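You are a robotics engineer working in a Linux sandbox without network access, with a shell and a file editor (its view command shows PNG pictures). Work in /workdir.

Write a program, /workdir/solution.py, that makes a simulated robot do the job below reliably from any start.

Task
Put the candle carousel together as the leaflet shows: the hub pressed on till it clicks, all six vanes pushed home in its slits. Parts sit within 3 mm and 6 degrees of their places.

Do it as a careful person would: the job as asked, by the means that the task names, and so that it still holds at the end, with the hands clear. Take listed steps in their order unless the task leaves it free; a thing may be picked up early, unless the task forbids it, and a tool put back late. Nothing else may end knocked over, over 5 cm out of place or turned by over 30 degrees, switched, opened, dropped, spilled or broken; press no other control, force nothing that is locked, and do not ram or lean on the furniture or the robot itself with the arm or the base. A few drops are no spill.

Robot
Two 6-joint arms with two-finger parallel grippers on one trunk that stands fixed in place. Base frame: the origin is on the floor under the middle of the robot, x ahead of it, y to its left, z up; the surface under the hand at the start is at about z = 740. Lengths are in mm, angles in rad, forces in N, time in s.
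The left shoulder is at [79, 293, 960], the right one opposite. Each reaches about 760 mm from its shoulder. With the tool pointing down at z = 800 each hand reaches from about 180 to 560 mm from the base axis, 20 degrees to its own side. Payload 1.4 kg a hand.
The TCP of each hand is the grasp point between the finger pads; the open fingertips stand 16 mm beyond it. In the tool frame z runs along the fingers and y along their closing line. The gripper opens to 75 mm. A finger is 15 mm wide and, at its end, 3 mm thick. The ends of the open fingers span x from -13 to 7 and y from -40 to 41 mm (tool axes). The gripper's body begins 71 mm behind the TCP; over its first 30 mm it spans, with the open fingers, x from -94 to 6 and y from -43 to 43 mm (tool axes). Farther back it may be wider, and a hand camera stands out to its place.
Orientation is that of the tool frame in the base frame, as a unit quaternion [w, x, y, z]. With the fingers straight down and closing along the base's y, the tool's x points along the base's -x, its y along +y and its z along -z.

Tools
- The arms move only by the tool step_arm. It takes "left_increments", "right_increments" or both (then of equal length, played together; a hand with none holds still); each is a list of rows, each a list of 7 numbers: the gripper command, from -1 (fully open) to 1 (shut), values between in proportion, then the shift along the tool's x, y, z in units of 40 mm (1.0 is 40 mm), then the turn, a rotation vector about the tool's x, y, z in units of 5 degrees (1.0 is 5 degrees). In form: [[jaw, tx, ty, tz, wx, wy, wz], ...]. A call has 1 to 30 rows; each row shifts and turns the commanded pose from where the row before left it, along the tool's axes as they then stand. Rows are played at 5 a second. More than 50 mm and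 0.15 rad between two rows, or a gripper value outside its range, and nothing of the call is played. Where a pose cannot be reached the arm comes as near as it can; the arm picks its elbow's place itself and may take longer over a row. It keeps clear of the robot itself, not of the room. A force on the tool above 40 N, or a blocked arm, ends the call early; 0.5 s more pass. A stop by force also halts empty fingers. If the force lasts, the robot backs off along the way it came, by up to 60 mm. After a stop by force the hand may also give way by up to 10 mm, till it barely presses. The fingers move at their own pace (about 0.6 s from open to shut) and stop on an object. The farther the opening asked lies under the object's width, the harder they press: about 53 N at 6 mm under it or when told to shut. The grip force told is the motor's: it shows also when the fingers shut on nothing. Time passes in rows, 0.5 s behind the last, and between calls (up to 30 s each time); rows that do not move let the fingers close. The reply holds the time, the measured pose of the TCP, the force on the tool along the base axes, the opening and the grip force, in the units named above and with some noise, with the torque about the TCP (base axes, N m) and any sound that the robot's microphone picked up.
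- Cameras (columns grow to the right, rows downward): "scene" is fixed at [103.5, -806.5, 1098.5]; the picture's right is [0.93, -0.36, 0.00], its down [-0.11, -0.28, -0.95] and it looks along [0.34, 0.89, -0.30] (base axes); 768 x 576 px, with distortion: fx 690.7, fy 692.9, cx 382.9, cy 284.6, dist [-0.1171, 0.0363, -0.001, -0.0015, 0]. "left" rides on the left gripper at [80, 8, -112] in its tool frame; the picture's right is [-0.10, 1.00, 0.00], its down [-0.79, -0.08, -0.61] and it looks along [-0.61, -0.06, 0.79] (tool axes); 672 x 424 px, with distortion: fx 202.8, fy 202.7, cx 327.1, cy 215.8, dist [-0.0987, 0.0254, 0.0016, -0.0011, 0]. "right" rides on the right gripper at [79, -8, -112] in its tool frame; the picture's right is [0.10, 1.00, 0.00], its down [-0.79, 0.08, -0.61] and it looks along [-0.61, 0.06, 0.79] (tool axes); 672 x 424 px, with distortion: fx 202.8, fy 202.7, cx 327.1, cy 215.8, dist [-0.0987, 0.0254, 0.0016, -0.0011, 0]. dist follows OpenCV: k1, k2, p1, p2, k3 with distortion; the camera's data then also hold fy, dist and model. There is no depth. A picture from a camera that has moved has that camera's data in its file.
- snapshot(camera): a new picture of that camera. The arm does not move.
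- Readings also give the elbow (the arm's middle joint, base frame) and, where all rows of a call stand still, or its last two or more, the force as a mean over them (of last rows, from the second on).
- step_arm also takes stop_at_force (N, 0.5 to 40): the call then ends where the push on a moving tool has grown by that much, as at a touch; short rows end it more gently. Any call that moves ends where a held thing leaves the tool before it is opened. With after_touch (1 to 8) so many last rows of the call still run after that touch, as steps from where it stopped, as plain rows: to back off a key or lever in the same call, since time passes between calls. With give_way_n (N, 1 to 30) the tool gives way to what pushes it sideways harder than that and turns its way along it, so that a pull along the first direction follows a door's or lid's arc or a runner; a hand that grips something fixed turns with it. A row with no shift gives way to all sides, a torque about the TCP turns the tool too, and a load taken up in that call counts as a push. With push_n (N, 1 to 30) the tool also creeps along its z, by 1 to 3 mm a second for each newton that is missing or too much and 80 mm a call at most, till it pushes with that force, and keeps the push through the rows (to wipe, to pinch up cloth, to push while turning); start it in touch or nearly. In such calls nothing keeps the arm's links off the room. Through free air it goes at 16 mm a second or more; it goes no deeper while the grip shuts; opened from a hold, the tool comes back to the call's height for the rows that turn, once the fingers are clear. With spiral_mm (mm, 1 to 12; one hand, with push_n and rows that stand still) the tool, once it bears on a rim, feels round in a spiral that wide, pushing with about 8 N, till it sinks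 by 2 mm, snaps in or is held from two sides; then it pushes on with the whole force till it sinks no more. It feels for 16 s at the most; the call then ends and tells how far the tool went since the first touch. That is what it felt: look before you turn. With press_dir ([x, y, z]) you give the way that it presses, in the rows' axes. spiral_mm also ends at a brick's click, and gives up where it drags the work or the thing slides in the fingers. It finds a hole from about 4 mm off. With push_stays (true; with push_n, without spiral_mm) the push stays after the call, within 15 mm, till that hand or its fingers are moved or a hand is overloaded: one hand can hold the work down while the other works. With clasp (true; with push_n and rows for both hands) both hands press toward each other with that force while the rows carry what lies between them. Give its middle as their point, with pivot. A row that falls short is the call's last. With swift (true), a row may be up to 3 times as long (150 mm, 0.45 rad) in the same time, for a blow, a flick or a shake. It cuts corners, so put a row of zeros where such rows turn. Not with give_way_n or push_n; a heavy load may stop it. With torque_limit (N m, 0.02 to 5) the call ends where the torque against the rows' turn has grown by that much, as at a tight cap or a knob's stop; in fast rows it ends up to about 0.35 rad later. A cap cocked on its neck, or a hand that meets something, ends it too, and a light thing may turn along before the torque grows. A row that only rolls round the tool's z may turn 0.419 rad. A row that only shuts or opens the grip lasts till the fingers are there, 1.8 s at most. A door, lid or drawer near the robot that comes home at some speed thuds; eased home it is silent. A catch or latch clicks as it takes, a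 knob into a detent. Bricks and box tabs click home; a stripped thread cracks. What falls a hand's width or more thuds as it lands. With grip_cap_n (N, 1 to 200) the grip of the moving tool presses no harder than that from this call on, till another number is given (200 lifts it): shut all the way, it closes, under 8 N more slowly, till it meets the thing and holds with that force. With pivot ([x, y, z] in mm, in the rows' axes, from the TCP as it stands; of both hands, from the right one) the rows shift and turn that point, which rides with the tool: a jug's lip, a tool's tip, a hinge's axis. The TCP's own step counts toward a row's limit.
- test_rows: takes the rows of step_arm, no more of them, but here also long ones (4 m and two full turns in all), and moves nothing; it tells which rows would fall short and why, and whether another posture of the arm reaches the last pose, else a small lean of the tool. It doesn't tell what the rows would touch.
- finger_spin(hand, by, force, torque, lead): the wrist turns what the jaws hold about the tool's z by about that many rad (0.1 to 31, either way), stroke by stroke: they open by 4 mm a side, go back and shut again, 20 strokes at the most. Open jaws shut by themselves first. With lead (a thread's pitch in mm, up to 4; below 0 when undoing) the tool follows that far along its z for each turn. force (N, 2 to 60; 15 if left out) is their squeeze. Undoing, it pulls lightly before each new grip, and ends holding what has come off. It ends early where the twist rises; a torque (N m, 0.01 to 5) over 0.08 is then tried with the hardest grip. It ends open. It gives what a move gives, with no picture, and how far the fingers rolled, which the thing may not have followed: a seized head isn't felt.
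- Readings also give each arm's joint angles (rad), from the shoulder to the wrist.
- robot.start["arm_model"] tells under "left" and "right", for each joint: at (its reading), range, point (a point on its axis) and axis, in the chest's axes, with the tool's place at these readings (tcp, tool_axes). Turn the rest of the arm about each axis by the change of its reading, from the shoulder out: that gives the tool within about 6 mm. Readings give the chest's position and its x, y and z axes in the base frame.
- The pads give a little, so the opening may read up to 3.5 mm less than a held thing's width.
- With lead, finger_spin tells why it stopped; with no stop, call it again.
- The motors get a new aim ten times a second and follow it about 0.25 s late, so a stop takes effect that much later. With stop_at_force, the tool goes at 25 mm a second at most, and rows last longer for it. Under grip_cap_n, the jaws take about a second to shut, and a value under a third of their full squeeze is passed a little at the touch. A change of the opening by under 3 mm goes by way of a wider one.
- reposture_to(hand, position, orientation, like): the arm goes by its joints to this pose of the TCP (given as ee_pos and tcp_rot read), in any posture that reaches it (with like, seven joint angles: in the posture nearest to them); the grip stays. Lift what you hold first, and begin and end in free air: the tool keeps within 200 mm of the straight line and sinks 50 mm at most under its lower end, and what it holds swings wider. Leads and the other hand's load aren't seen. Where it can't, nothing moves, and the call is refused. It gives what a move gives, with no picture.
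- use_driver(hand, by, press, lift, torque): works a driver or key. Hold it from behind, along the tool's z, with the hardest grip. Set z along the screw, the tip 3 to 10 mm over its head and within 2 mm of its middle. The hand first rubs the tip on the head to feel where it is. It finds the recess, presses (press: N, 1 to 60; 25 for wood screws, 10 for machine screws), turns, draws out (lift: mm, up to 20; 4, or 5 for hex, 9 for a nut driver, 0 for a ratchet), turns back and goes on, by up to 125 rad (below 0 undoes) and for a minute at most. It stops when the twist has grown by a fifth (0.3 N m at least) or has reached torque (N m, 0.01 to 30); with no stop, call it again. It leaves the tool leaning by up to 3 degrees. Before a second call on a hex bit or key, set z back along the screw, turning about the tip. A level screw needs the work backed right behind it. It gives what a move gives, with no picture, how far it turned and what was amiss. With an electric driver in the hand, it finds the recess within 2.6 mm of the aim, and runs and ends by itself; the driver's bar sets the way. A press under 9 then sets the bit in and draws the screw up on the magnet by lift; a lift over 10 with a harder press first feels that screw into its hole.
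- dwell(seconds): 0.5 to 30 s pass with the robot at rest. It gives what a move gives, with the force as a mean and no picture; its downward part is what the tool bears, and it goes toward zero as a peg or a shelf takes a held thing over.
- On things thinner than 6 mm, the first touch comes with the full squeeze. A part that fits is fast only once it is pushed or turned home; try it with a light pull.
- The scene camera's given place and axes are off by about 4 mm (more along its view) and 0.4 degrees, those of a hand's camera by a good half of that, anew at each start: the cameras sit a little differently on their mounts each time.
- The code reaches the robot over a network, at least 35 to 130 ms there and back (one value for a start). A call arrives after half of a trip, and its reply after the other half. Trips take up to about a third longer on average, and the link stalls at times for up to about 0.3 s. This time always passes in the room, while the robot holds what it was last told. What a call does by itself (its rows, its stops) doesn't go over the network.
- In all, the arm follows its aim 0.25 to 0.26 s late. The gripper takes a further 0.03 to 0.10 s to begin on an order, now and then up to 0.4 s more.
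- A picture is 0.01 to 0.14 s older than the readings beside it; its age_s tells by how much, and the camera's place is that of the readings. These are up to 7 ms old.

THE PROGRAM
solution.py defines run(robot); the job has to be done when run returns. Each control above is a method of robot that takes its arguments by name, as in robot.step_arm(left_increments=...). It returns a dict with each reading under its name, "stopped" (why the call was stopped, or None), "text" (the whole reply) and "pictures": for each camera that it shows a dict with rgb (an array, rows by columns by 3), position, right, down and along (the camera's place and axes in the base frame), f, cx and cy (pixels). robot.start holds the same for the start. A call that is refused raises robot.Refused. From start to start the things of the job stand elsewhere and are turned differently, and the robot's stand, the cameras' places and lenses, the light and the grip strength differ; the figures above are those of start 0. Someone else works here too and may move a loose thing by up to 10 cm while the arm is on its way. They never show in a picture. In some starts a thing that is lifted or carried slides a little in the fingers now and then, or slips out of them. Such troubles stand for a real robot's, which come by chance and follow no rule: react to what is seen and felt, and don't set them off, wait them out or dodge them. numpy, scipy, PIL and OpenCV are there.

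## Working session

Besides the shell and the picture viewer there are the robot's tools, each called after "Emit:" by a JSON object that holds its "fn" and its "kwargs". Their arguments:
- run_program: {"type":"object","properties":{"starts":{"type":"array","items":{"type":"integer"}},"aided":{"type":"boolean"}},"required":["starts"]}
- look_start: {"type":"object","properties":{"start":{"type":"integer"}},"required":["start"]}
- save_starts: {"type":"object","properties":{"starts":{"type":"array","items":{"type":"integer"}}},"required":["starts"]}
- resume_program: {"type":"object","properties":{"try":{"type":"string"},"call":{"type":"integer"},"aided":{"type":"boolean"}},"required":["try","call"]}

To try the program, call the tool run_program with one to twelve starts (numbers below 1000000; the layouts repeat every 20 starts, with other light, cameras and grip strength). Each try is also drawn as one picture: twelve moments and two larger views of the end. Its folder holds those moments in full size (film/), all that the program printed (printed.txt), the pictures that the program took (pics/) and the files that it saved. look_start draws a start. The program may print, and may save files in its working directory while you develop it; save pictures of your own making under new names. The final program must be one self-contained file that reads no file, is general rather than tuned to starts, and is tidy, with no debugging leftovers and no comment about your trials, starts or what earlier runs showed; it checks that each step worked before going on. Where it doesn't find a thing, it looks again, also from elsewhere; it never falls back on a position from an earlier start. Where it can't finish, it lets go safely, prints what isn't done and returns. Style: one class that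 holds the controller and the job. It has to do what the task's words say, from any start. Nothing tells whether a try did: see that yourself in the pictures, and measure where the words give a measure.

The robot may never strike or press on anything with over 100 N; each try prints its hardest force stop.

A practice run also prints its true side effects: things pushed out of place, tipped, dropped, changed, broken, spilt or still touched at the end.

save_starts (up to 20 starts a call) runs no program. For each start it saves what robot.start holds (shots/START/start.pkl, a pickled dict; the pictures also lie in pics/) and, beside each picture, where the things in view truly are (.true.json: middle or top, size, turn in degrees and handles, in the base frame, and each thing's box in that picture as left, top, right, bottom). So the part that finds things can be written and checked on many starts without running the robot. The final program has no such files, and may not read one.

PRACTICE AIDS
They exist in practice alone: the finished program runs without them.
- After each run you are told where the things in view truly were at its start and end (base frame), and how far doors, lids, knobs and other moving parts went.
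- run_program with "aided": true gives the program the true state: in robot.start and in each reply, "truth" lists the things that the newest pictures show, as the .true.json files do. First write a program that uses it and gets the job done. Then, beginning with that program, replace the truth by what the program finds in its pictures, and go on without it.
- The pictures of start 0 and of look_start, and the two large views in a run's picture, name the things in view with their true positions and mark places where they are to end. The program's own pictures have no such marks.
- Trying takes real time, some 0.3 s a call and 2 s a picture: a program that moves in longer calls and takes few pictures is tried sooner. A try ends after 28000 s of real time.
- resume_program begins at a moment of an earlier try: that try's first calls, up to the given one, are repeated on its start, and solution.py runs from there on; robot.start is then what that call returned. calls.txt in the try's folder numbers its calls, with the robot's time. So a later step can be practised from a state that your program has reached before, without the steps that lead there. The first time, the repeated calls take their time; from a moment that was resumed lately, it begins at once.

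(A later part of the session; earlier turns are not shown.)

```bash
cd /workdir; ls; wc -l src/*.py dev/*.py
```

```text
dev
pics
runs
shots
solution.py
src
start0
v
   258 src/1_geometry.py
   170 src/2_vision.py
    74 src/3_kit.py
   232 src/4_state.py
   150 src/5_move.py
   189 src/6_job.py
    76 dev/ba.py
     9 dev/build.py
    40 dev/cal2.py
    45 dev/calib.py
    20 dev/e1.py
    31 dev/e2.py
    22 dev/e3.py
    22 dev/err2.py
    38 dev/errmodel.py
    34 dev/fingers.py
   228 dev/geo.py
    85 dev/hooks.py
    27 dev/kin0.py
    38 dev/mock.py
    15 dev/mont.py
    15 dev/ortho.py
    16 dev/reach.py
     4 dev/resume.py
    37 dev/show.py
    13 dev/show1.py
    22 dev/show2.py
  1073 dev/sol.py
    25 dev/stiff.py
    16 dev/sub.py
    24 dev/t1.py
    10 dev/truthlib.py
    13 dev/watchdog.py
    52 dev/x2.py
    46 dev/xlib.py
  3169 total
```

```bash
cd /workdir; cat src/1_geometry.py
```

```text
"""Puts the candle carousel together with two arms, guided by the hand cameras.

Every thing, hand and camera is a frame in one tree. A Kalman filter holds the frames' errors
and corrects them by laying the edges of a model of the scene on the edges in each picture.
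Lengths are in mm, forces in N, joint angles in rad and all other angles in degrees.
"""
from functools import cache
from itertools import product
from types import SimpleNamespace

import cv2
import numpy as np
from scipy.spatial import ConvexHull


# Poses

def pose(p=(0, 0, 0), R=None):
    T = np.eye(4)
    T[:3, 3] = p
    if R is not None:
        T[:3, :3] = R
    return T


def turn(vector):
    return cv2.Rodrigues(np.array(vector, float))[0]


def rotvec(R):
    return cv2.Rodrigues(np.array(R))[0].ravel()


def rotation(axes):
    """The rotation nearest to three rounded axes."""
    u, _, v = np.linalg.svd(np.transpose(axes))
    return u @ v


def at(x, y, z):
    return pose((x, y, z))


def rx(angle):
    return pose(R=turn([np.radians(angle), 0, 0]))


def ry(angle):
    return pose(R=turn([0, np.radians(angle), 0]))


def rz(angle):
    return pose(R=turn([0, 0, np.radians(angle)]))


def inv(T):
    return pose(-T[:3, :3].T @ T[:3, 3], T[:3, :3].T)


def apply(T, points):
    return np.asarray(points, float) @ T[:3, :3].T + T[:3, 3]


def length(v):
    return np.sqrt(np.square(v).sum(-1))


def cross(a, b):
    return a[..., [1, 2, 0]] * b[..., [2, 0, 1]] - a[..., [2, 0, 1]] * b[..., [1, 2, 0]]


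def unit(v):
    return v / np.maximum(length(v), 1e-9)[..., None]


def apart(T, U):
    """The distance and the angle between two poses."""
    return length(T[:3, 3] - U[:3, 3]), np.degrees(length(rotvec(T[:3, :3].T @ U[:3, :3])))


def between(T, U, share):
    return pose(T[:3, 3] + share * (U[:3, 3] - T[:3, 3]),
                T[:3, :3] @ turn(share * rotvec(T[:3, :3].T @ U[:3, :3])))


def aim(point, heading, lean):
    """A tool pose whose fingers point down, leaning toward a heading."""
    return pose(point) @ rz(heading) @ ry(180 - lean)


def bearing(v):
    return np.degrees(np.arctan2(v[1], v[0]))


# Arm kinematics

JOINTS = [0, 1, 3, 4, 5, 6]


def arm_links(model, chest):
    axes = unit(np.array(model['axis'])[JOINTS])
    return SimpleNamespace(rest=np.array(model['at'])[JOINTS], limits=np.array(model['range'])[JOINTS],
                           points=np.array(model['point'])[JOINTS] + chest, axes=axes,
                           skew=np.array([cross(np.eye(3), axis) for axis in axes]),
                           tool=pose(np.array(model['tcp']) + chest, rotation(model['tool_axes'])))


def forward(links, q):
    """The tool's pose, and each joint's point and axis."""
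    a = (q - links.rest)[:, None, None]
    turns = np.eye(3) + np.sin(a) * links.skew + (1 - np.cos(a)) * links.skew @ links.skew
    R, t, points, axes = np.eye(3), np.zeros(3), np.empty((6, 3)), np.empty((6, 3))
    for i in range(6):
        points[i], axes[i] = R @ links.points[i] + t, R @ links.axes[i]
        R = R @ turns[i]
        t = points[i] - R @ links.points[i]
    return pose(t, R) @ links.tool, points, axes


def inverse(links, T, seed):
    """The joint angles near a seed that give a tool pose, or None."""
    q = np.array(seed, float)
    for _ in range(20):
        now, points, axes = forward(links, q)
        miss = np.hstack([T[:3, 3] - now[:3, 3], 200 * rotvec(T[:3, :3] @ now[:3, :3].T)])
        if np.abs(miss).max() < .01:
            return q
        J = np.hstack([cross(axes, now[:3, 3] - points), 200 * axes]).T
        step = np.linalg.solve(J.T @ J + 20 * np.eye(6), J.T @ miss)
        q += step * min(1, .4 / np.abs(step).max())
    return None


def slack(links, q):
    """How far a posture is from the joints' ends and from the stretched elbow (rad)."""
    return min((q - links.limits[:, 0]).min(), (links.limits[:, 1] - q).min(), q[2] - .45)


# Shapes: unions of convex solids, each of one material

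TABLE, WOOD, WALNUT, RED, GREEN, WHITE, BRASS, STEEL, HOLE, HAND, OTHER = range(11)
TABLE_TOP = 740


def box(x0, x1, y0, y1, z0, z1):
    return np.array([[x, y, z] for x in (x0, x1) for y in (y0, y1) for z in (z0, z1)], float)


def prism(corners, z0, z1):
    return np.array([[x, y, z] for z in (z0, z1) for x, y in corners], float)


def lathe(profile, sides=20):
    angles, swell = np.arange(sides) * 2 * np.pi / sides, 2 / (1 + np.cos(np.pi / sides))
    return np.array([[swell * r * np.cos(a), swell * r * np.sin(a), z] for r, z in profile for a in angles])


def shape(pieces, grain=4):
    """Planes, edges and points on the edges of a list of (corner points, material)."""
    solids, walls, edges, offset = [], [], [], 0
    for k, (points, material) in enumerate(pieces):
        hull, low, high = ConvexHull(points), points.min(0), points.max(0)
        planes, centre, normals = np.unique(hull.equations.round(6), axis=0), (low + high) / 2, hull.equations[:, :3]
        solids.append((planes, centre, length(points - centre).max(), material))
        walls.append(np.r_[planes, np.c_[np.eye(3), -high], np.c_[-np.eye(3), low]])
        for f, (corners, near) in enumerate(zip(hull.simplices + offset, hull.neighbors)):
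            edges += [[corners[i - 1], corners[i - 2], k, *normals[f], *normals[g]]
                      for i, g in enumerate(near) if f < g and normals[f] @ normals[g] < .99999]
        offset += len(points)
    edges, corners = np.array(edges), np.vstack([points for points, _ in pieces])
    starts, ends = corners[edges[:, 0].astype(int)], corners[edges[:, 1].astype(int)]
    skin = np.vstack([np.linspace(a, b, 2 + int(length(a - b) / grain)) for a, b in zip(starts, ends)])
    skin = skin[np.unique((skin / grain).round(), axis=0, return_index=True)[1]]
    centre = (corners.min(0) + corners.max(0)) / 2
    return SimpleNamespace(solids=solids, walls=np.vstack(walls), cuts=np.cumsum([0, *map(len, walls[:-1])]),
                           starts=starts, ends=ends, owner=edges[:, 2], normals=(edges[:, 3:6], edges[:, 6:]), skin=skin,
                           centre=centre, half=corners.max(0) - centre, radius=length(corners - centre).max())


def placed(form, T, frame):
    """A shape at a pose, with the middle and half size of the upright box round it."""
    return SimpleNamespace(form=form, T=T, frame=frame, box=(apply(T, form.centre), np.abs(T[:3, :3]) @ form.half))


def slit(k):
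    """The mouth of a slit in the hub's frame: x points out, y runs along the slit."""
    return rz(60 * k) @ at(24, 0, 12) @ rx(35)


def kit_shapes():
    """The parts and their holders, each with its foot at the origin (a vane: its middle)."""
    base = [(lathe([(82, 0), (85, 3.5), (85, 17.5), (84, 19.8), (82, 20.8)], 48), WALNUT), (lathe([(2.6, 20), (2.6, 20.85)], 12), HOLE)]
    arch = [(box(-13.5, 13.5, -9, 9, 127, 148), WOOD), (lathe([(5.5, 126.95), (5.5, 148.05)], 12), HOLE)]
    dots = [(50, 37), (50, 62), (50, 87.2), (44, 111.2), (27.1, 129.5)]
    for s in (-1, 1):
        base.append((box(s * 43.8, s * 56.6, -6.4, 6.4, 20, 20.85), HOLE))
        base += [(lathe([(r, 20.8), (r, top)]) + [0, s * 64.5, 0], material)
                 for r, top, material in ((15.8, 22.9, BRASS), (11.7, 35.2, BRASS), (7.2, 35.25, HOLE))]
        arch += [(box(s * 42.3, s * 58, -5.8, 5.8, 12, 87.4), WOOD), (box(s * 44, s * 56, -5.6, 5.6, 0, 12), WOOD)]
        arch += [(np.array([[s * r * np.cos(a), y, 87.4 + r * np.sin(a)] for r in (42.3, 58) for y in (-5.8, 5.8)
                            for a in np.radians([13 * k, 13 * k + 13])]), WOOD) for k in range(6)]
        arch += [(apply(at(s * x, 0, z) @ rx(90), lathe([(2.5, -6.1), (2.5, 6.1)], 12)), RED) for x, z in dots]
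    spindle = [(lathe([(2.4, 0), (2.4, 176)], 12), STEEL), (lathe([(34, 17.5), (34, 21.9)], 40), WHITE),
               (lathe([(3.5, 78.3), (6.7, 81.5), (6.7, 99.3), (3.5, 102.5)], 16), RED)]
    tiers = [(10.8, 21.9), (6.3, 36.1)], [(8.3, 36.1), (3.5, 49.5)], [(5.5, 49.5), (.3, 62.8)]
    spindle += [(apply(rz(120 * k) @ at(21, 0, 0), lathe(tier, 16)), GREEN) for k in range(3) for tier in tiers]
    hub = [(prism([apply(rz(30 + 60 * k), [27.7, 0, 0])[:2] for k in range(6)], 0, 24), RED),
           (lathe([(3.1, -.05), (3.1, 24.05)], 12), HOLE)]
    hub += [(apply(slit(k) @ at(0, -.25, -.35), box(-1, .05, -6.6, 6.6, -3.7, 3.7)), HOLE) for k in range(6)]
    blade = [(-24.7, 4.8), (26, 16), (35.5, 14.5), (41.3, 7.7)]
    return dict(
        base=base, arch=arch, spindle=spindle, hub=hub,
        candle=[(lathe([(7, 0), (7, 56.5), (1.9, 64.5)]), WHITE)],
        finial=[(lathe([(5.7, 8), (8, 11.9), (8.3, 20.2), (5.8, 27.3), (.9, 38)]), GREEN)],
        vane=[(box(-39.8, -24.7, -4.8, 4.8, -2, 2), WOOD),
              (prism(blade + [(43.2, 0)] + [(x, -y) for x, y in blade], -2, 2), WOOD)],
        block=[(box(-85, 85, -120, 120, 0, 22), WOOD)],
        rest=[(box(-110, 110, -95, 95, 0, 7.8), WALNUT)]
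        + [(box(x - 3.7, x + 3.7, -90, 90, 7.8, 20), WOOD) for x in (-82.4, -26.2, 26.2, 82.4)])


def robot_shapes():
    """Fingers and palm in the tool's frame, the limbs along z from their upper joint."""
    tip = [(6.3, 15.8, 0, 3), (-6.1, 15.8, 0, 3)]
    middle = [(5, -5.2, 0, 6.7), (-24.9, -5.2, .6, 6.7)]
    root = [(6.8, -55.8, 3.2, 25.4), (-48.8, -31.5, 2.4, 12), (-48.8, -55.8, 4.2, 20)]
    finger = [np.array([[x, y, z] for x, z, *ys in rows for y in ys]) for rows in (tip + middle, middle + root)]
    finger += [np.array([[x, y, z] for y in (6, 14) for x, z in [(-48, -32), (-94, -56), (-94, -62), (-48, -62)]]),
               box(-48, 7, 0, 24, -68, -56)]
    palm = [box(-94, 7, -43, 43, -90, -66), lathe([(30, -200), (30, -90)], 12) + [-44, 0, 0],
            box(-96, -70, -20, 20, -200, -90)]
    pieces = dict(finger=finger, thumb=[points * [1, -1, 1] for points in finger], palm=palm,
                  lens=[box(-20, 75, -12, 12, -126, -114), box(72, 101, -20, 20, -135, -105)],
                  wrist=[lathe([(42, -35), (42, 100)], 8)], forearm=[lathe([(40, -35), (36, 270)], 8)],
                  upper=[lathe([(45, -40), (45, 300)], 8)])
    return {kind: [(points, HAND) for points in group] for kind, group in pieces.items()}


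def room_shapes():
    """What the hands keep off, in the base frame: the table, the robot's stand, the room for the leaflet."""
    leaflet = [[x, y, z] for y in (-300, 400) for x, z in [(625, 740), (765, 1010), (900, 1010), (900, 740)]]
    return dict(table=[(box(180, 900, -800, 800, 700, TABLE_TOP), TABLE)],
                stand=[(box(-200, 172, -460, 460, 700, 862), OTHER)], leaflet=[(np.array(leaflet, float), OTHER)])


def gap(ones, others, limit):
    """The least distance between two lists of placed shapes, if it is under the limit."""
    a, b = np.array([body.box for body in ones])[:, None], np.array([body.box for body in others])
    bounds = (np.abs(a - b)[..., 0, :] - (a + b)[..., 1, :]).max(-1)
    for i, j in sorted(zip(*np.nonzero(bounds < limit)), key=lambda pair: bounds[pair]):
        for one, two in ((ones[i], others[j]), (others[j], ones[i])) if bounds[i, j] < limit else ():
            form, points = one.form, apply(inv(one.T) @ two.T, two.form.skin)
            points = points[(np.abs(points - form.centre) < form.half + limit).all(1)]
            heights = form.walls[:, :3] @ points.T + form.walls[:, 3:]
            limit = np.maximum.reduceat(heights, form.cuts).min(initial=limit)
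    return limit
```

```bash
cd /workdir; cat src/2_vision.py src/3_kit.py
```

```text
# Pictures

COLOURS = np.array([[78, 104, 105], [165, 127, 88], [90, 64, 50], [140, 50, 46], [48, 82, 52], [185, 175, 163],
                    [122, 92, 35], [115, 110, 105], [38, 22, 12], [55, 53, 51], [140, 132, 127]], float)
SPREADS = np.array([[.45, .13, .1], [.4, .1, .15], [.45, .17, .17], [.4, .35, .15], [.5, .25, .2], [.35, .07, .1],
                    [.6, .15, .45], [.6, .1, .12], [.5, .25, .3], [.4, .07, .08], [.9, .3, .25]])


def camera_pose(pic):
    return pose(pic['position'], rotation([pic['right'], pic['down'], pic['along']]))


def project(pic, points):
    """The pixels of points given in the camera's frame."""
    z = np.maximum(points[..., 2], 1e-3)
    x, y = points[..., 0] / z, points[..., 1] / z
    k1, k2, p1, p2, k3 = map(float, pic['dist'])
    r = np.minimum(x * x + y * y, 100)
    gain = 1 + r * (k1 + r * (k2 + r * k3))
    return np.stack([pic['f'] * (x * gain + 2 * p1 * x * y + p2 * (r + 2 * x * x)) + pic['cx'],
                     pic['fy'] * (y * gain + p1 * (r + 2 * y * y) + 2 * p2 * x * y) + pic['cy']], -1)


def in_view(pic, points):
    uv, (height, width) = project(pic, points), pic['rgb'].shape[:2]
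    return (points[..., 2] > .45 * length(points)) & (uv > 4).all(-1) & (uv < [width - 5, height - 5]).all(-1)


def cast(bodies, eye, rays):
    """What each unit ray from the eye meets first."""
    n = len(rays)
    hit = SimpleNamespace(depth=np.full(n, 1e5), body=np.full(n, -1), solid=np.full(n, -1),
                          material=np.full(n, OTHER), normal=np.zeros((n, 3)))
    for i, body in enumerate(bodies):
        origin, local = apply(inv(body.T), eye), rays @ body.T[:3, :3]

        def passing(among, centre, radius):
            to = centre - origin
            return among[to @ to - np.maximum(local[among] @ to, 0) ** 2 < radius ** 2]

        some = passing(np.arange(n), body.form.centre, body.form.radius)
        for k, (planes, centre, radius, material) in enumerate(body.form.solids if len(some) else ()):
            near = passing(some, centre, radius)
            slope = local[near] @ planes[:, :3].T
            t = -(planes[:, :3] @ origin + planes[:, 3]) / np.where(np.abs(slope) < 1e-9, 1e-9, slope)
            enter = np.where(slope <= -1e-9, t, -1e9)
            depth = enter.max(1)
            first = (depth > 0) & (depth < np.where(slope > -1e-9, t, 1e9).min(1)) & (depth < hit.depth[near])
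            near = near[first]
            hit.depth[near], hit.body[near], hit.solid[near], hit.material[near] = depth[first], i, k, material
            hit.normal[near] = planes[enter.argmax(1)[first], :3] @ body.T[:3, :3].T
    return hit


def outline(pic, camera, bodies, targets, spacing=2.5):
    """Points on the visible edges of the target bodies, with the materials on either side."""
    eye, back, rows = camera[:3, 3], inv(camera), [np.zeros((0, 8))]
    for i in targets:
        form, T = bodies[i].form, bodies[i].T
        A, B = apply(T, form.starts), apply(T, form.ends)
        one, two = (((apply(inv(T), eye) - form.starts) * normals).sum(1) > 0 for normals in form.normals)
        sharp = (form.normals[0] * form.normals[1]).sum(1) < .8
        ahead = np.maximum(apply(back, A)[:, 2], apply(back, B)[:, 2]) > 20
        edges = np.flatnonzero(((one != two) | (one & two & sharp)) & ahead)
        marks = np.r_[0, np.cumsum(pic['f'] * length(unit(A[edges] - eye) - unit(B[edges] - eye)) + 1e-6)]
        steps = np.arange(spacing / 2, marks[-1], spacing)
        k = np.searchsorted(marks, steps) - 1
        share, edges = (steps - marks[k]) / (marks[k + 1] - marks[k]), edges[k]
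        way = B[edges] - A[edges]
        rows.append(np.c_[np.full(len(edges), i), form.owner[edges], A[edges] + share[:, None] * way, unit(way)])
    rows = np.vstack(rows)
    rows = rows[in_view(pic, apply(back, rows[:, 2:5]))]
    X, way = rows[:, 2:5], rows[:, 5:]
    far = length(X - eye)
    across = unit(cross(way, X - eye)) * (.5 * far / pic['f'])[:, None]
    a, b = (cast(bodies, eye, unit(X + s * across - eye)) for s in (-1, 1))
    own_a, own_b = ((hit.body == rows[:, 0]) & (hit.solid == rows[:, 1]) for hit in (a, b))
    keep = (own_a | own_b) & (own_a | (a.depth > far - 3)) & (own_b | (b.depth > far - 3))
    keep &= (a.material != b.material) | (np.abs(a.depth - b.depth) > 8) | ((a.normal * b.normal).sum(1) < .8)
    uv = project(pic, apply(back, X))
    normal = unit(project(pic, apply(back, X + .1 * way)) - uv)[:, ::-1] * [-1, 1]
    normal *= np.sign(((project(pic, apply(back, X + across)) - uv) * normal).sum(1))[:, None]
    return SimpleNamespace(frame=np.array([body.frame for body in bodies])[rows[keep, 0].astype(int)], X=X[keep],
                           uv=uv[keep], normal=normal[keep], sides=np.c_[a.material, b.material][keep])


def tone(rgb):
    """Brightness and two hue axes on a log scale."""
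    r, g, b = np.moveaxis(np.log(rgb + 12.), -1, 0)
    return np.stack([(r + g + b) / 3, r - g, g - b], -1)


def likeness(shade, material):
    """How well tones fit a material, from 0 to 1."""
    return 1 / (1 + (((shade - tone(COLOURS)[material]) / SPREADS[material]) ** 2).sum(-1) / 6) ** 2


def classify(image):
    """For each material, its share in explaining each pixel's colour."""
    shade = tone(image)
    fit = np.stack([likeness(shade, m) ** 2 / SPREADS[m].prod() for m in range(len(COLOURS))])
    return (fit / fit.sum(0)).astype(np.float32)


def steps_across(image, edge, reach):
    """The likeliest colour steps along each edge point's normal: their offsets (px) and weights."""
    t = np.arange(-reach - 3, reach + 3.1, .5)
    grid = (edge.uv[:, None] + t[None, :, None] * edge.normal[:, None]).astype(np.float32)
    line = cv2.remap(image, grid[..., 0], grid[..., 1], cv2.INTER_CUBIC, borderMode=cv2.BORDER_REPLICATE).clip(0, 255)
    step = line[:, 6:-4] - line[:, 4:-6] + line[:, 7:-3] - line[:, 3:-7]
    grey = step.mean(-1, keepdims=True)
    size = np.sqrt(grey[..., 0] ** 2 + 2 * ((step - grey) ** 2).sum(-1)) / 3
    shade = tone(line)
    before, after, a, b = shade[:, 1:-9], shade[:, 9:-1], edge.sides[:, :1], edge.sides[:, 1:]
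    fit, swapped = likeness(before, a) * likeness(after, b), likeness(before, b) * likeness(after, a)
    weight = np.sqrt(fit) * fit / (fit + swapped) * size ** 2 / (size ** 2 + 25)
    left, middle, right = size[:, :-2], size[:, 1:-1], size[:, 2:]
    weight = np.where((middle >= left) & (middle > right), weight[:, 1:-1], 0)
    offset = np.where(weight > 0, t[6:-6] + .25 * (left - right) / np.minimum(left - 2 * middle + right, -1e-6), 0)
    best = np.argsort(-weight, axis=1)[:, :4]
    return np.take_along_axis(offset, best, 1), np.take_along_axis(weight, best, 1)


def coarse_match(shares, edge, modes, rng):
    """The mix of image motions (points, 2, modes; unit variance) that best parts the right materials."""
    keep = rng.permutation(np.flatnonzero(edge.sides[:, 0] != edge.sides[:, 1]))[:350]
    if len(keep) < 10:
        return np.zeros(modes.shape[2])
    uv, normal, sides, modes = edge.uv[keep], edge.normal[keep], edge.sides[keep], modes[keep]
    extent, (height, width) = np.sqrt((modes ** 2).sum((1, 2)).mean()), shares.shape[1:]
    tries = np.vstack([np.zeros(modes.shape[2]), rng.normal(size=(3000, modes.shape[2]))])
    for scale in (1, .5, .25, .12, .06):
        blur = float(np.clip(.15 * extent * scale, .7, 5))
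        soft = np.stack([cv2.GaussianBlur(share, (0, 0), blur) for share in shares])
        moved = uv + np.einsum('nkm,tm->tnk', modes, tries, optimize=True)
        score = -.003 * len(uv) * (tries ** 2).sum(1)
        for k, sign in enumerate((-1, 1)):
            p = (moved + sign * (1 + blur) * normal + .5).astype(int)
            x, y = p[..., 0].clip(0, width - 1), p[..., 1].clip(0, height - 1)
            score += (soft[sides[:, k], y, x] - soft[sides[:, 1 - k], y, x]).sum(1)
        best = tries[np.argsort(-score)[:20]]
        tries = np.vstack([best, np.repeat(best, 40, 0) + rng.normal(size=(800, best.shape[1])) * scale * .35])
    return best[0]


def scan(pic, camera, shares, probes, materials, rng):
    """The places (x, y, heading) where points of given materials fit a picture best, the best first."""
    weights = 1 / np.sqrt(np.bincount(materials)[materials])
    back, (height, width) = inv(camera).astype(np.float32), shares.shape[1:]
    probes = probes.astype(np.float32)

    def merit(places, soft):
        x, y, heading = places.astype(np.float32).T[..., None]
        c, s = np.cos(np.radians(heading)), np.sin(np.radians(heading))
        world = np.stack([x + c * probes[:, 0] - s * probes[:, 1], y + s * probes[:, 0] + c * probes[:, 1],
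                          probes[:, 2] + 0 * x], -1)
        uv = project(pic, world @ back[:3, :3].T + back[:3, 3]) + 1.5
        u, v = uv[..., 0].clip(0, width + 1).astype(int), uv[..., 1].clip(0, height + 1).astype(int)
        return soft[materials, v, u] @ weights

    places = rng.uniform([220, -520, -180], [680, 560, 180], (30000, 3))
    for blur, count, spread in ((3, 300, 8), (2, 150, 4), (1, 60, 2), (1, 60, 0)):
        soft = [np.pad(cv2.GaussianBlur(share + .2 * shares[HAND], (0, 0), blur), 1, constant_values=.2)
                for share in shares]
        merits = np.concatenate([merit(some, np.stack(soft)) for some in np.array_split(places, 15)])
        best = places[np.argsort(-merits)[:count]]
        places = np.vstack([best, np.repeat(best, 20, 0) + rng.normal(size=(20 * count, 3)) * spread])
    return best


# The kit

SIDES = ('left', 'right')
HOLDERS = ('base', 'block', 'rest')
VANES = [f'vane {k + 1}' for k in range(6)]
PARTS = ['spindle', 'arch', 'candle 1', 'candle 2', 'hub', *VANES, 'finial']
FRAMES = [*HOLDERS, *PARTS] + [side + piece for side in SIDES for piece in (' shift', ' joints', '', ' camera')]
SPAN = {name: slice(6 * i, 6 * i + 6) for i, name in enumerate(FRAMES)}
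UNITS = np.repeat([1, np.pi / 180], 3)

WANDER = np.array([1.5, 1.5, 1.5, .3, .3, .3])           # the tool's error that joint offsets don't explain
SLIDING = np.array([1, 1, 1, 1.5, 1.5, 1.5])             # how a part may shift in the fingers unnoticed
STIFFNESS = np.array([300, 400, 300, 15, 17, 10]) * 1e3  # of the joints, N mm per rad
MATCH = .46                                              # the share of its edges that shows a thing to be there

# Where each part lies in its holder.
HOMES = {'spindle': ('block', -40, 15, 6), 'arch': ('block', 0, 95, 10), 'candle 1': ('block', -60, -85, 8),
         'candle 2': ('block', -3, -85, 8), 'hub': ('block', 50, 0, 22), 'finial': ('block', 55, -85, 14),
         **{name: ('rest', (-56.4, 51.6)[k // 3], 63.5 * (k % 3 - 1), 22) for k, name in enumerate(VANES)}}


def spins(count):
    return [rz(360 * k / count) for k in range(count)]


def part_kind(side='left', play=(.7, .7, .2, 2, 2, 0), turns=24, out=(0, 0, 1), tip=(0, 0, 0), first=None,
              entry=None, depth=0, force=12, holds=(), seats=()):
    """How a kind of part is handled.

    side: the hand for it; play: how loosely it lies in its holder; turns: in how many turns about its z it
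    is the same; out: the way out of its seat; tip: the point that goes into the seat, and by what depth;
    first: a point that has to be threaded before that, and how far out the part is then (entry); force: the
    hardest push it may need; holds: (tool pose on it, width, cost); seats: (frame, its pose there).
    """
    return SimpleNamespace(side=side, play=play, turns=spins(turns), out=np.array(out), tip=np.array(tip),
                           first=np.array(first or tip), entry=entry or depth, depth=depth, force=force,
                           holds=holds, seats=seats)


KINDS = dict(
    spindle=part_kind(
        play=(.5, .5, .2, 1.2, 1.2, 3), depth=15, force=8, seats=[('base', at(0, 0, 7))],
        holds=[(aim((0, 0, z), 0, lean), 5, (z + lean - 150) / 200)
               for z, lean in ((130, 20), (130, 30), (130, 40), (150, 20), (150, 30), (150, 45))]),
    arch=part_kind(
        play=(.7, .7, .2, 1.5, .5, .7), turns=2, first=(0, 0, 127), entry=45, depth=12, force=14,
        seats=[('base', at(0, 0, 10))],
        holds=[(aim((x, 0, z), 90, lean) @ at(0, 0, -9), 16, .4) for x in (-50, 50) for z, lean in ((58, 62), (63, 65), (68, 68))]
        + [(aim((0, 0, 138), 0, lean) @ at(0, 0, -5), 18, 0) for lean in (-20, 0, 20, 40)]
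        + [(aim((-x, 0, z), 0, lean) @ at(0, 0, -4), 11.6, .2) for x, z, lean in ((40, 117, 35), (50, 80, 30))]),
    candle=part_kind(
        turns=72, depth=14, seats=[('base', at(0, y, 22)) for y in (-64.5, 64.5)],
        holds=[(aim((0, 0, 46), 0, lean), 14, abs(lean - 40) / 100) for lean in (25, 35, 45, 55)]),
    hub=part_kind(
        play=(2, 2, .2, .2, .2, 3), turns=6, depth=12, force=14, seats=[('spindle', at(0, 0, 164))],
        holds=[(aim((0, 0, 16), 30, lean) @ at(0, 0, -5), 48, lean / 40) for lean in (10, 15, 20, 25, 30, 40)]),
    vane=part_kind(
        side='right', play=(1.5, 2, .1, .2, .2, 2.5), turns=1, out=(1, 0, 0), tip=(-40, 0, 0), depth=15,
        seats=[('hub', slit(k) @ at(24.7, 0, 0)) for k in range(6)],
        holds=[(rx(roll) @ aim((19, 0, 0), 180, lean) @ at(0, 0, -10), 32, abs(lean) / 60 + abs(roll) / 15)
               for lean in (-10, 0, 10, 20) for roll in (0, 6, 12)]),
    finial=part_kind(
        depth=8, seats=[('hub', at(0, 0, 16))],
        holds=[(aim((0, 0, 18), 0, lean) @ at(0, 0, -10), 16.5, lean / 100) for lean in (15, 25, 35)]))


def kind_of(name):
    return KINDS[name.split()[0]]


class Trouble(Exception):
    """A step has not worked."""
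```

```bash
cd /workdir; cat src/4_state.py
```

```text
class Carousel:
    """The controller and the job."""

    def __init__(self, robot):
        self.robot, self.now, self.rng = robot, dict(robot.start), np.random.default_rng(0)
        self.forms = {name: shape(pieces, grain) for shapes, grain in ((kit_shapes(), 5), (robot_shapes(), 8))
                      for name, pieces in shapes.items()}
        self.room = [placed(shape(pieces, 300), np.eye(4), name) for name, pieces in room_shapes().items()]
        self.tree, self.mean, self.cov = {}, np.zeros(6 * len(FRAMES)), np.zeros((6 * len(FRAMES),) * 2)
        self.arms, self.seats, self.clicks = {}, {}, 0
        for side in SIDES:
            self.add_arm(side)
        for name, (holder, *point) in HOMES.items():
            self.hang(name, holder, at(*point), kind_of(name).play)

    def add_arm(self, side):
        """An arm truly stands at its readings plus unknown joint offsets, shifted so as to be right mid-table."""
        links = arm_links(self.now['arm_model'][side], np.array([0, 0, 960.]))
        self.arms[side] = SimpleNamespace(links=links, q=links.rest, command=links.rest, sag=np.zeros(6),
                                          jaw=-1., adrift=False)
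        self.hang(side + ' shift', None, np.eye(4), (4, 4, 4, 0, 0, 0))
        self.hang(side + ' joints', side + ' shift', None, np.zeros(6))
        self.hang(side, side + ' joints', np.eye(4), WANDER)
        self.hang(side + ' camera', side, inv(links.tool) @ camera_pose(self.now['pictures'][side]),
                  (2, 2, 2, .25, .25, .25))
        _, points, axes = forward(links, links.rest)
        effect = np.zeros((len(self.mean), 6))
        effect[SPAN[side + ' joints']] = np.eye(6)
        effect[SPAN[side + ' shift']][:3] = -cross(axes, links.tool[:3, 3] - [0, 0, 80] - points).T
        self.cov += effect * np.radians([.7, 1, 1.2, 4, 3, 2]) ** 2 @ effect.T

    # The tree of frames and its filter

    def hang(self, name, parent, local, spread):
        """Makes a frame the child of another, with a fresh uncertainty."""
        self.tree[name] = parent, local
        self.mean[SPAN[name]] = self.cov[SPAN[name]] = self.cov[:, SPAN[name]] = 0
        self.doubt(name, spread)

    def doubt(self, name, spread):
        self.cov[SPAN[name], SPAN[name]] += np.diag((UNITS * spread) ** 2)

    def belief(self):
        return dict(self.tree), self.mean.copy(), self.cov.copy()

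    def revert(self, belief):
        self.tree, self.mean, self.cov = dict(belief[0]), belief[1].copy(), belief[2].copy()

    def lineage(self, name):
        """A frame and those it rides on; a holder that is not yet found ends the list without a None."""
        return [name] + self.lineage(self.tree[name][0]) if name in self.tree else [name]

    def known(self):
        return [name for name in [*HOLDERS, *PARTS] if self.lineage(name)[-1] is None]

    def riders(self, frame):
        return [name for name in self.known() if frame in self.lineage(name)]

    def error(self, name):
        x = self.mean[SPAN[name]]
        return pose(x[:3], turn(x[3:]))

    def chain(self, name):
        """A frame's pose, and the twist that each number of the state gives it."""
        if name is None:
            return np.eye(4), np.zeros((6, len(self.mean)))
        (parent, local), span = self.tree[name], SPAN[name]
        T, twists = self.chain(parent)
        if local is None:
            arm = self.arms[name.split()[0]]
            tool, points, axes = forward(arm.links, arm.q + self.mean[span])
            twists[:, span] = np.c_[cross(apply(T, points), axes), axes].T
            return T @ tool, twists
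        axes, T = (T @ local)[:3, :3].T, T @ local @ self.error(name)
        twists[:, span] = np.block([[axes, 0 * axes], [cross(T[:3, 3], axes), axes]]).T
        return T, twists

    def where(self, name, frame=None):
        return inv(self.chain(frame)[0]) @ self.chain(name)[0]

    def limbs(self, side, q, opening):
        """The bodies of an arm at given readings."""
        flange, points, axes = forward(self.arms[side].links, q + self.mean[SPAN[side + ' joints']])
        shift = self.error(side + ' shift')
        tool = shift @ flange @ self.error(side)
        poses = dict(finger=tool @ at(0, opening / 2, 0), thumb=tool @ at(0, -opening / 2, 0), palm=tool, lens=tool)
        for i, name in ((3, 'wrist'), (2, 'forearm'), (1, 'upper')):
            along = unit(points[i + 1] - points[i])
            poses[name] = shift @ pose(points[i], np.transpose([cross(axes[i], along), axes[i], along]))
        return [placed(self.forms[name], T, side if i < 2 else side + ' arm') for i, (name, T) in enumerate(poses.items())]

    def body(self, name, T):
        return placed(self.forms[name.split()[0]], T, name)

    def bodies(self):
        arms = [limb for side in SIDES for limb in self.limbs(side, self.arms[side].q, self.now[side + '_opening'])]
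        return [self.body(name, self.where(name)) for name in self.known()] + self.room + arms

    def read_joints(self, side, q):
        """Takes new readings; what was learnt of the tool's small error fades as it moves away."""
        arm, span = self.arms[side], SPAN[side]
        distance, angle = apart(forward(arm.links, arm.q)[0], forward(arm.links, q)[0])
        keep = np.exp(-(distance + 2.5 * angle) / 400)
        self.mean[span] *= keep
        self.cov[span] *= keep
        self.cov[:, span] *= keep
        self.doubt(side, WANDER * np.sqrt(1 - keep ** 2))
        arm.q = q

    # Seeing

    def snap(self, side):
        pic, arm = self.robot.snapshot(camera=side)['pictures'][side], self.arms[side]
        q = inverse(arm.links, camera_pose(pic) @ inv(self.tree[side + ' camera'][1]), arm.q)
        self.read_joints(side, arm.q if q is None else q)
        return self.prepare(pic, side)

    @staticmethod
    def prepare(pic, side):
        image = cv2.GaussianBlur(pic['rgb'].astype(np.float32), (0, 0), .6)
        return {**pic, 'camera': side + ' camera', 'image': image, 'shares': classify(image)}

    def image_motion(self, pic, frames, X):
        """How points that ride on frames move in a picture with each number of the state."""
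        camera, own = self.chain(pic['camera'])
        Q = apply(inv(camera), X)
        slope = np.stack([project(pic, Q + 1e-3 * e) - project(pic, Q) for e in np.eye(3)], -1) @ camera[:3, :3].T * 1e3
        slope = np.concatenate([slope, cross(X[:, None], slope)], -1)
        motion = np.zeros((len(X), 2, len(self.mean)))
        for name in set(frames):
            motion[frames == name] = slope[frames == name] @ (self.chain(name)[1] - own)
        return motion

    def edges(self, pic, names):
        bodies = self.bodies()
        edge = outline(pic, self.where(pic['camera']), bodies, [i for i, b in enumerate(bodies) if b.frame in names])
        edge.motion = self.image_motion(pic, edge.frame, edge.X)
        edge.slope = np.einsum('nk,nks->ns', edge.normal, edge.motion)
        edge.doubt = np.sqrt(np.abs(((edge.slope @ self.cov) * edge.slope).sum(1)))
        return edge

    def fit(self, pic, names):
        """Corrects the state by the named frames' edges. Tells for each how many points show and how they match."""
        prior, edge, identity = self.mean.copy(), self.edges(pic, names), np.eye(len(self.mean))
        if len(edge.X) >= 10 and np.percentile(edge.doubt, 85) > 2.5:
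            values, vectors = np.linalg.eigh(self.cov)
            root = vectors * np.sqrt(values.clip(0))
            moves = edge.motion.reshape(-1, len(prior)) @ root
            modes = root @ np.linalg.eigh(moves.T @ moves)[1][:, -7:]
            self.mean += modes @ coarse_match(pic['shares'], edge, edge.motion @ modes, self.rng)
            edge = self.edges(pic, names)
        for last, scales in enumerate(((1, .8, .6, .5, .4), (.35, .25, .15, 0))):
            edge = self.edges(pic, names) if last else edge
            if len(edge.X) < 10:
                self.mean = prior
                return {}
            gates, start = np.minimum(1.3 * edge.doubt, 3), self.mean.copy()
            offsets, weights = steps_across(pic['image'], edge, np.ceil(2.5 * max(1, scales[0] * gates.max())))
            _, which, counts = np.unique(edge.frame, return_inverse=True, return_counts=True)
            for scale in scales:
                gate, shift = np.maximum(scale * gates, .7), edge.slope @ (self.mean - start)
                odds = weights * np.exp(-.5 * ((offsets - shift[:, None]) / gate[:, None]) ** 2)
                seen = (odds * offsets).sum(1) / (odds.sum(1) + 1e-12)
                match = odds.sum(1) / (odds.sum(1) + .05)
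                weighted = edge.slope.T * (match / (2 * gate ** 2 * (1 + counts[which] / 100)))
                after = np.linalg.solve(identity + self.cov @ weighted @ edge.slope, self.cov)
                self.mean = prior + after @ weighted @ (seen + edge.slope @ (start - prior))
        self.cov = (after + after.T) / 2
        telling = edge.sides[:, 0] != edge.sides[:, 1]
        return {name: ((telling & (edge.frame == name)).sum(), match[telling & (edge.frame == name)].mean())
                for name in set(edge.frame[telling])}

    @staticmethod
    def quality(matches):
        counts, scores = np.array([*matches.values(), (20, 0)]).T
        return counts @ scores / counts.sum()

    def study(self, pic):
        """Learns from a picture. Tells which things show where they are believed to be, and which should but don't."""
        before = self.belief()
        matches = self.fit(pic, self.known())
        if self.quality(matches) < MATCH:
            self.revert(before)
            self.doubt(pic['camera'].split()[0], 6 * WANDER)
            wider, again = self.belief(), self.fit(pic, self.known())
            before, matches = (wider, again) if self.quality(again) > MATCH else (before, None)
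        if matches is None:
            self.revert(before)
            matches = self.fit(pic, self.known())
        lost = {name for name, (count, score) in matches.items() if count >= 20 and score < MATCH}
        if lost:
            self.revert(before)
            matches = self.fit(pic, set(self.known()) - lost)
        return {name for name, (count, score) in matches.items() if count >= 12 and score >= MATCH}, lost

    def look(self, side, *needed):
        """Looks with a hand's camera. A needed thing that has shifted is sought close by."""
        pic = self.snap(side)
        seen, lost = self.study(pic)
        for name in needed:
            if name in lost:
                before = self.belief()
                self.doubt(name, (12, 12, 0, 0, 0, 8) if name in HOLDERS else (4, 4, 4, 6, 6, 6))
                if self.fit(pic, self.riders(name)).get(name, (0, 0))[1] < MATCH:
                    self.revert(before)
                    raise Trouble(f'the {name} is not where it was')
                seen.add(name)
        return seen

    def find(self, pic, name):
        """Searches a whole picture for a holder with all that it carries."""
        before, best = self.belief(), (.65, None)
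        self.hang(name, None, at(0, 0, TABLE_TOP), np.zeros(6))
        group, eye = [self.body(rider, self.where(rider)) for rider in self.riders(name)], np.array([0, 0, 9000.])
        size = np.abs(group[0].form.skin).max(0) + 14
        rays = unit(np.c_[self.rng.uniform(-size, size, (6000, 3))[:, :2], np.full(6000, TABLE_TOP)] - eye)
        hit = cast(group, eye, rays)
        materials = np.where(hit.body < 0, TABLE, hit.material)
        probes = eye + rays * np.minimum(hit.depth, (TABLE_TOP - eye[2]) / rays[:, 2])[:, None]
        some = np.concatenate([np.flatnonzero(materials == m)[:int(1.5 * (materials == m).sum() ** .5)]
                               for m in set(materials)])
        x, y, heading = scan(pic, self.where(pic['camera']), pic['shares'], probes[some], materials[some], self.rng)[0]
        for flip in (0, 90, 180, 270):
            self.revert(before)
            self.hang(name, None, at(x, y, TABLE_TOP) @ rz(heading + flip), (100, 100, 0, 0, 0, 30))
            corners = apply(self.where(name), box(-60, 60, -60, 60, 20, 20))
            pins = self.image_motion(pic, np.array([name] * 8), corners).reshape(16, -1)
            self.cov -= self.cov @ pins.T @ np.linalg.solve(pins @ self.cov @ pins.T + 150 * np.eye(16), pins @ self.cov)
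            best = max(best, (self.quality(self.fit(pic, self.riders(name))), self.belief()), key=lambda b: b[0])
        self.revert(best[1] or before)
        return best[1] is not None
```

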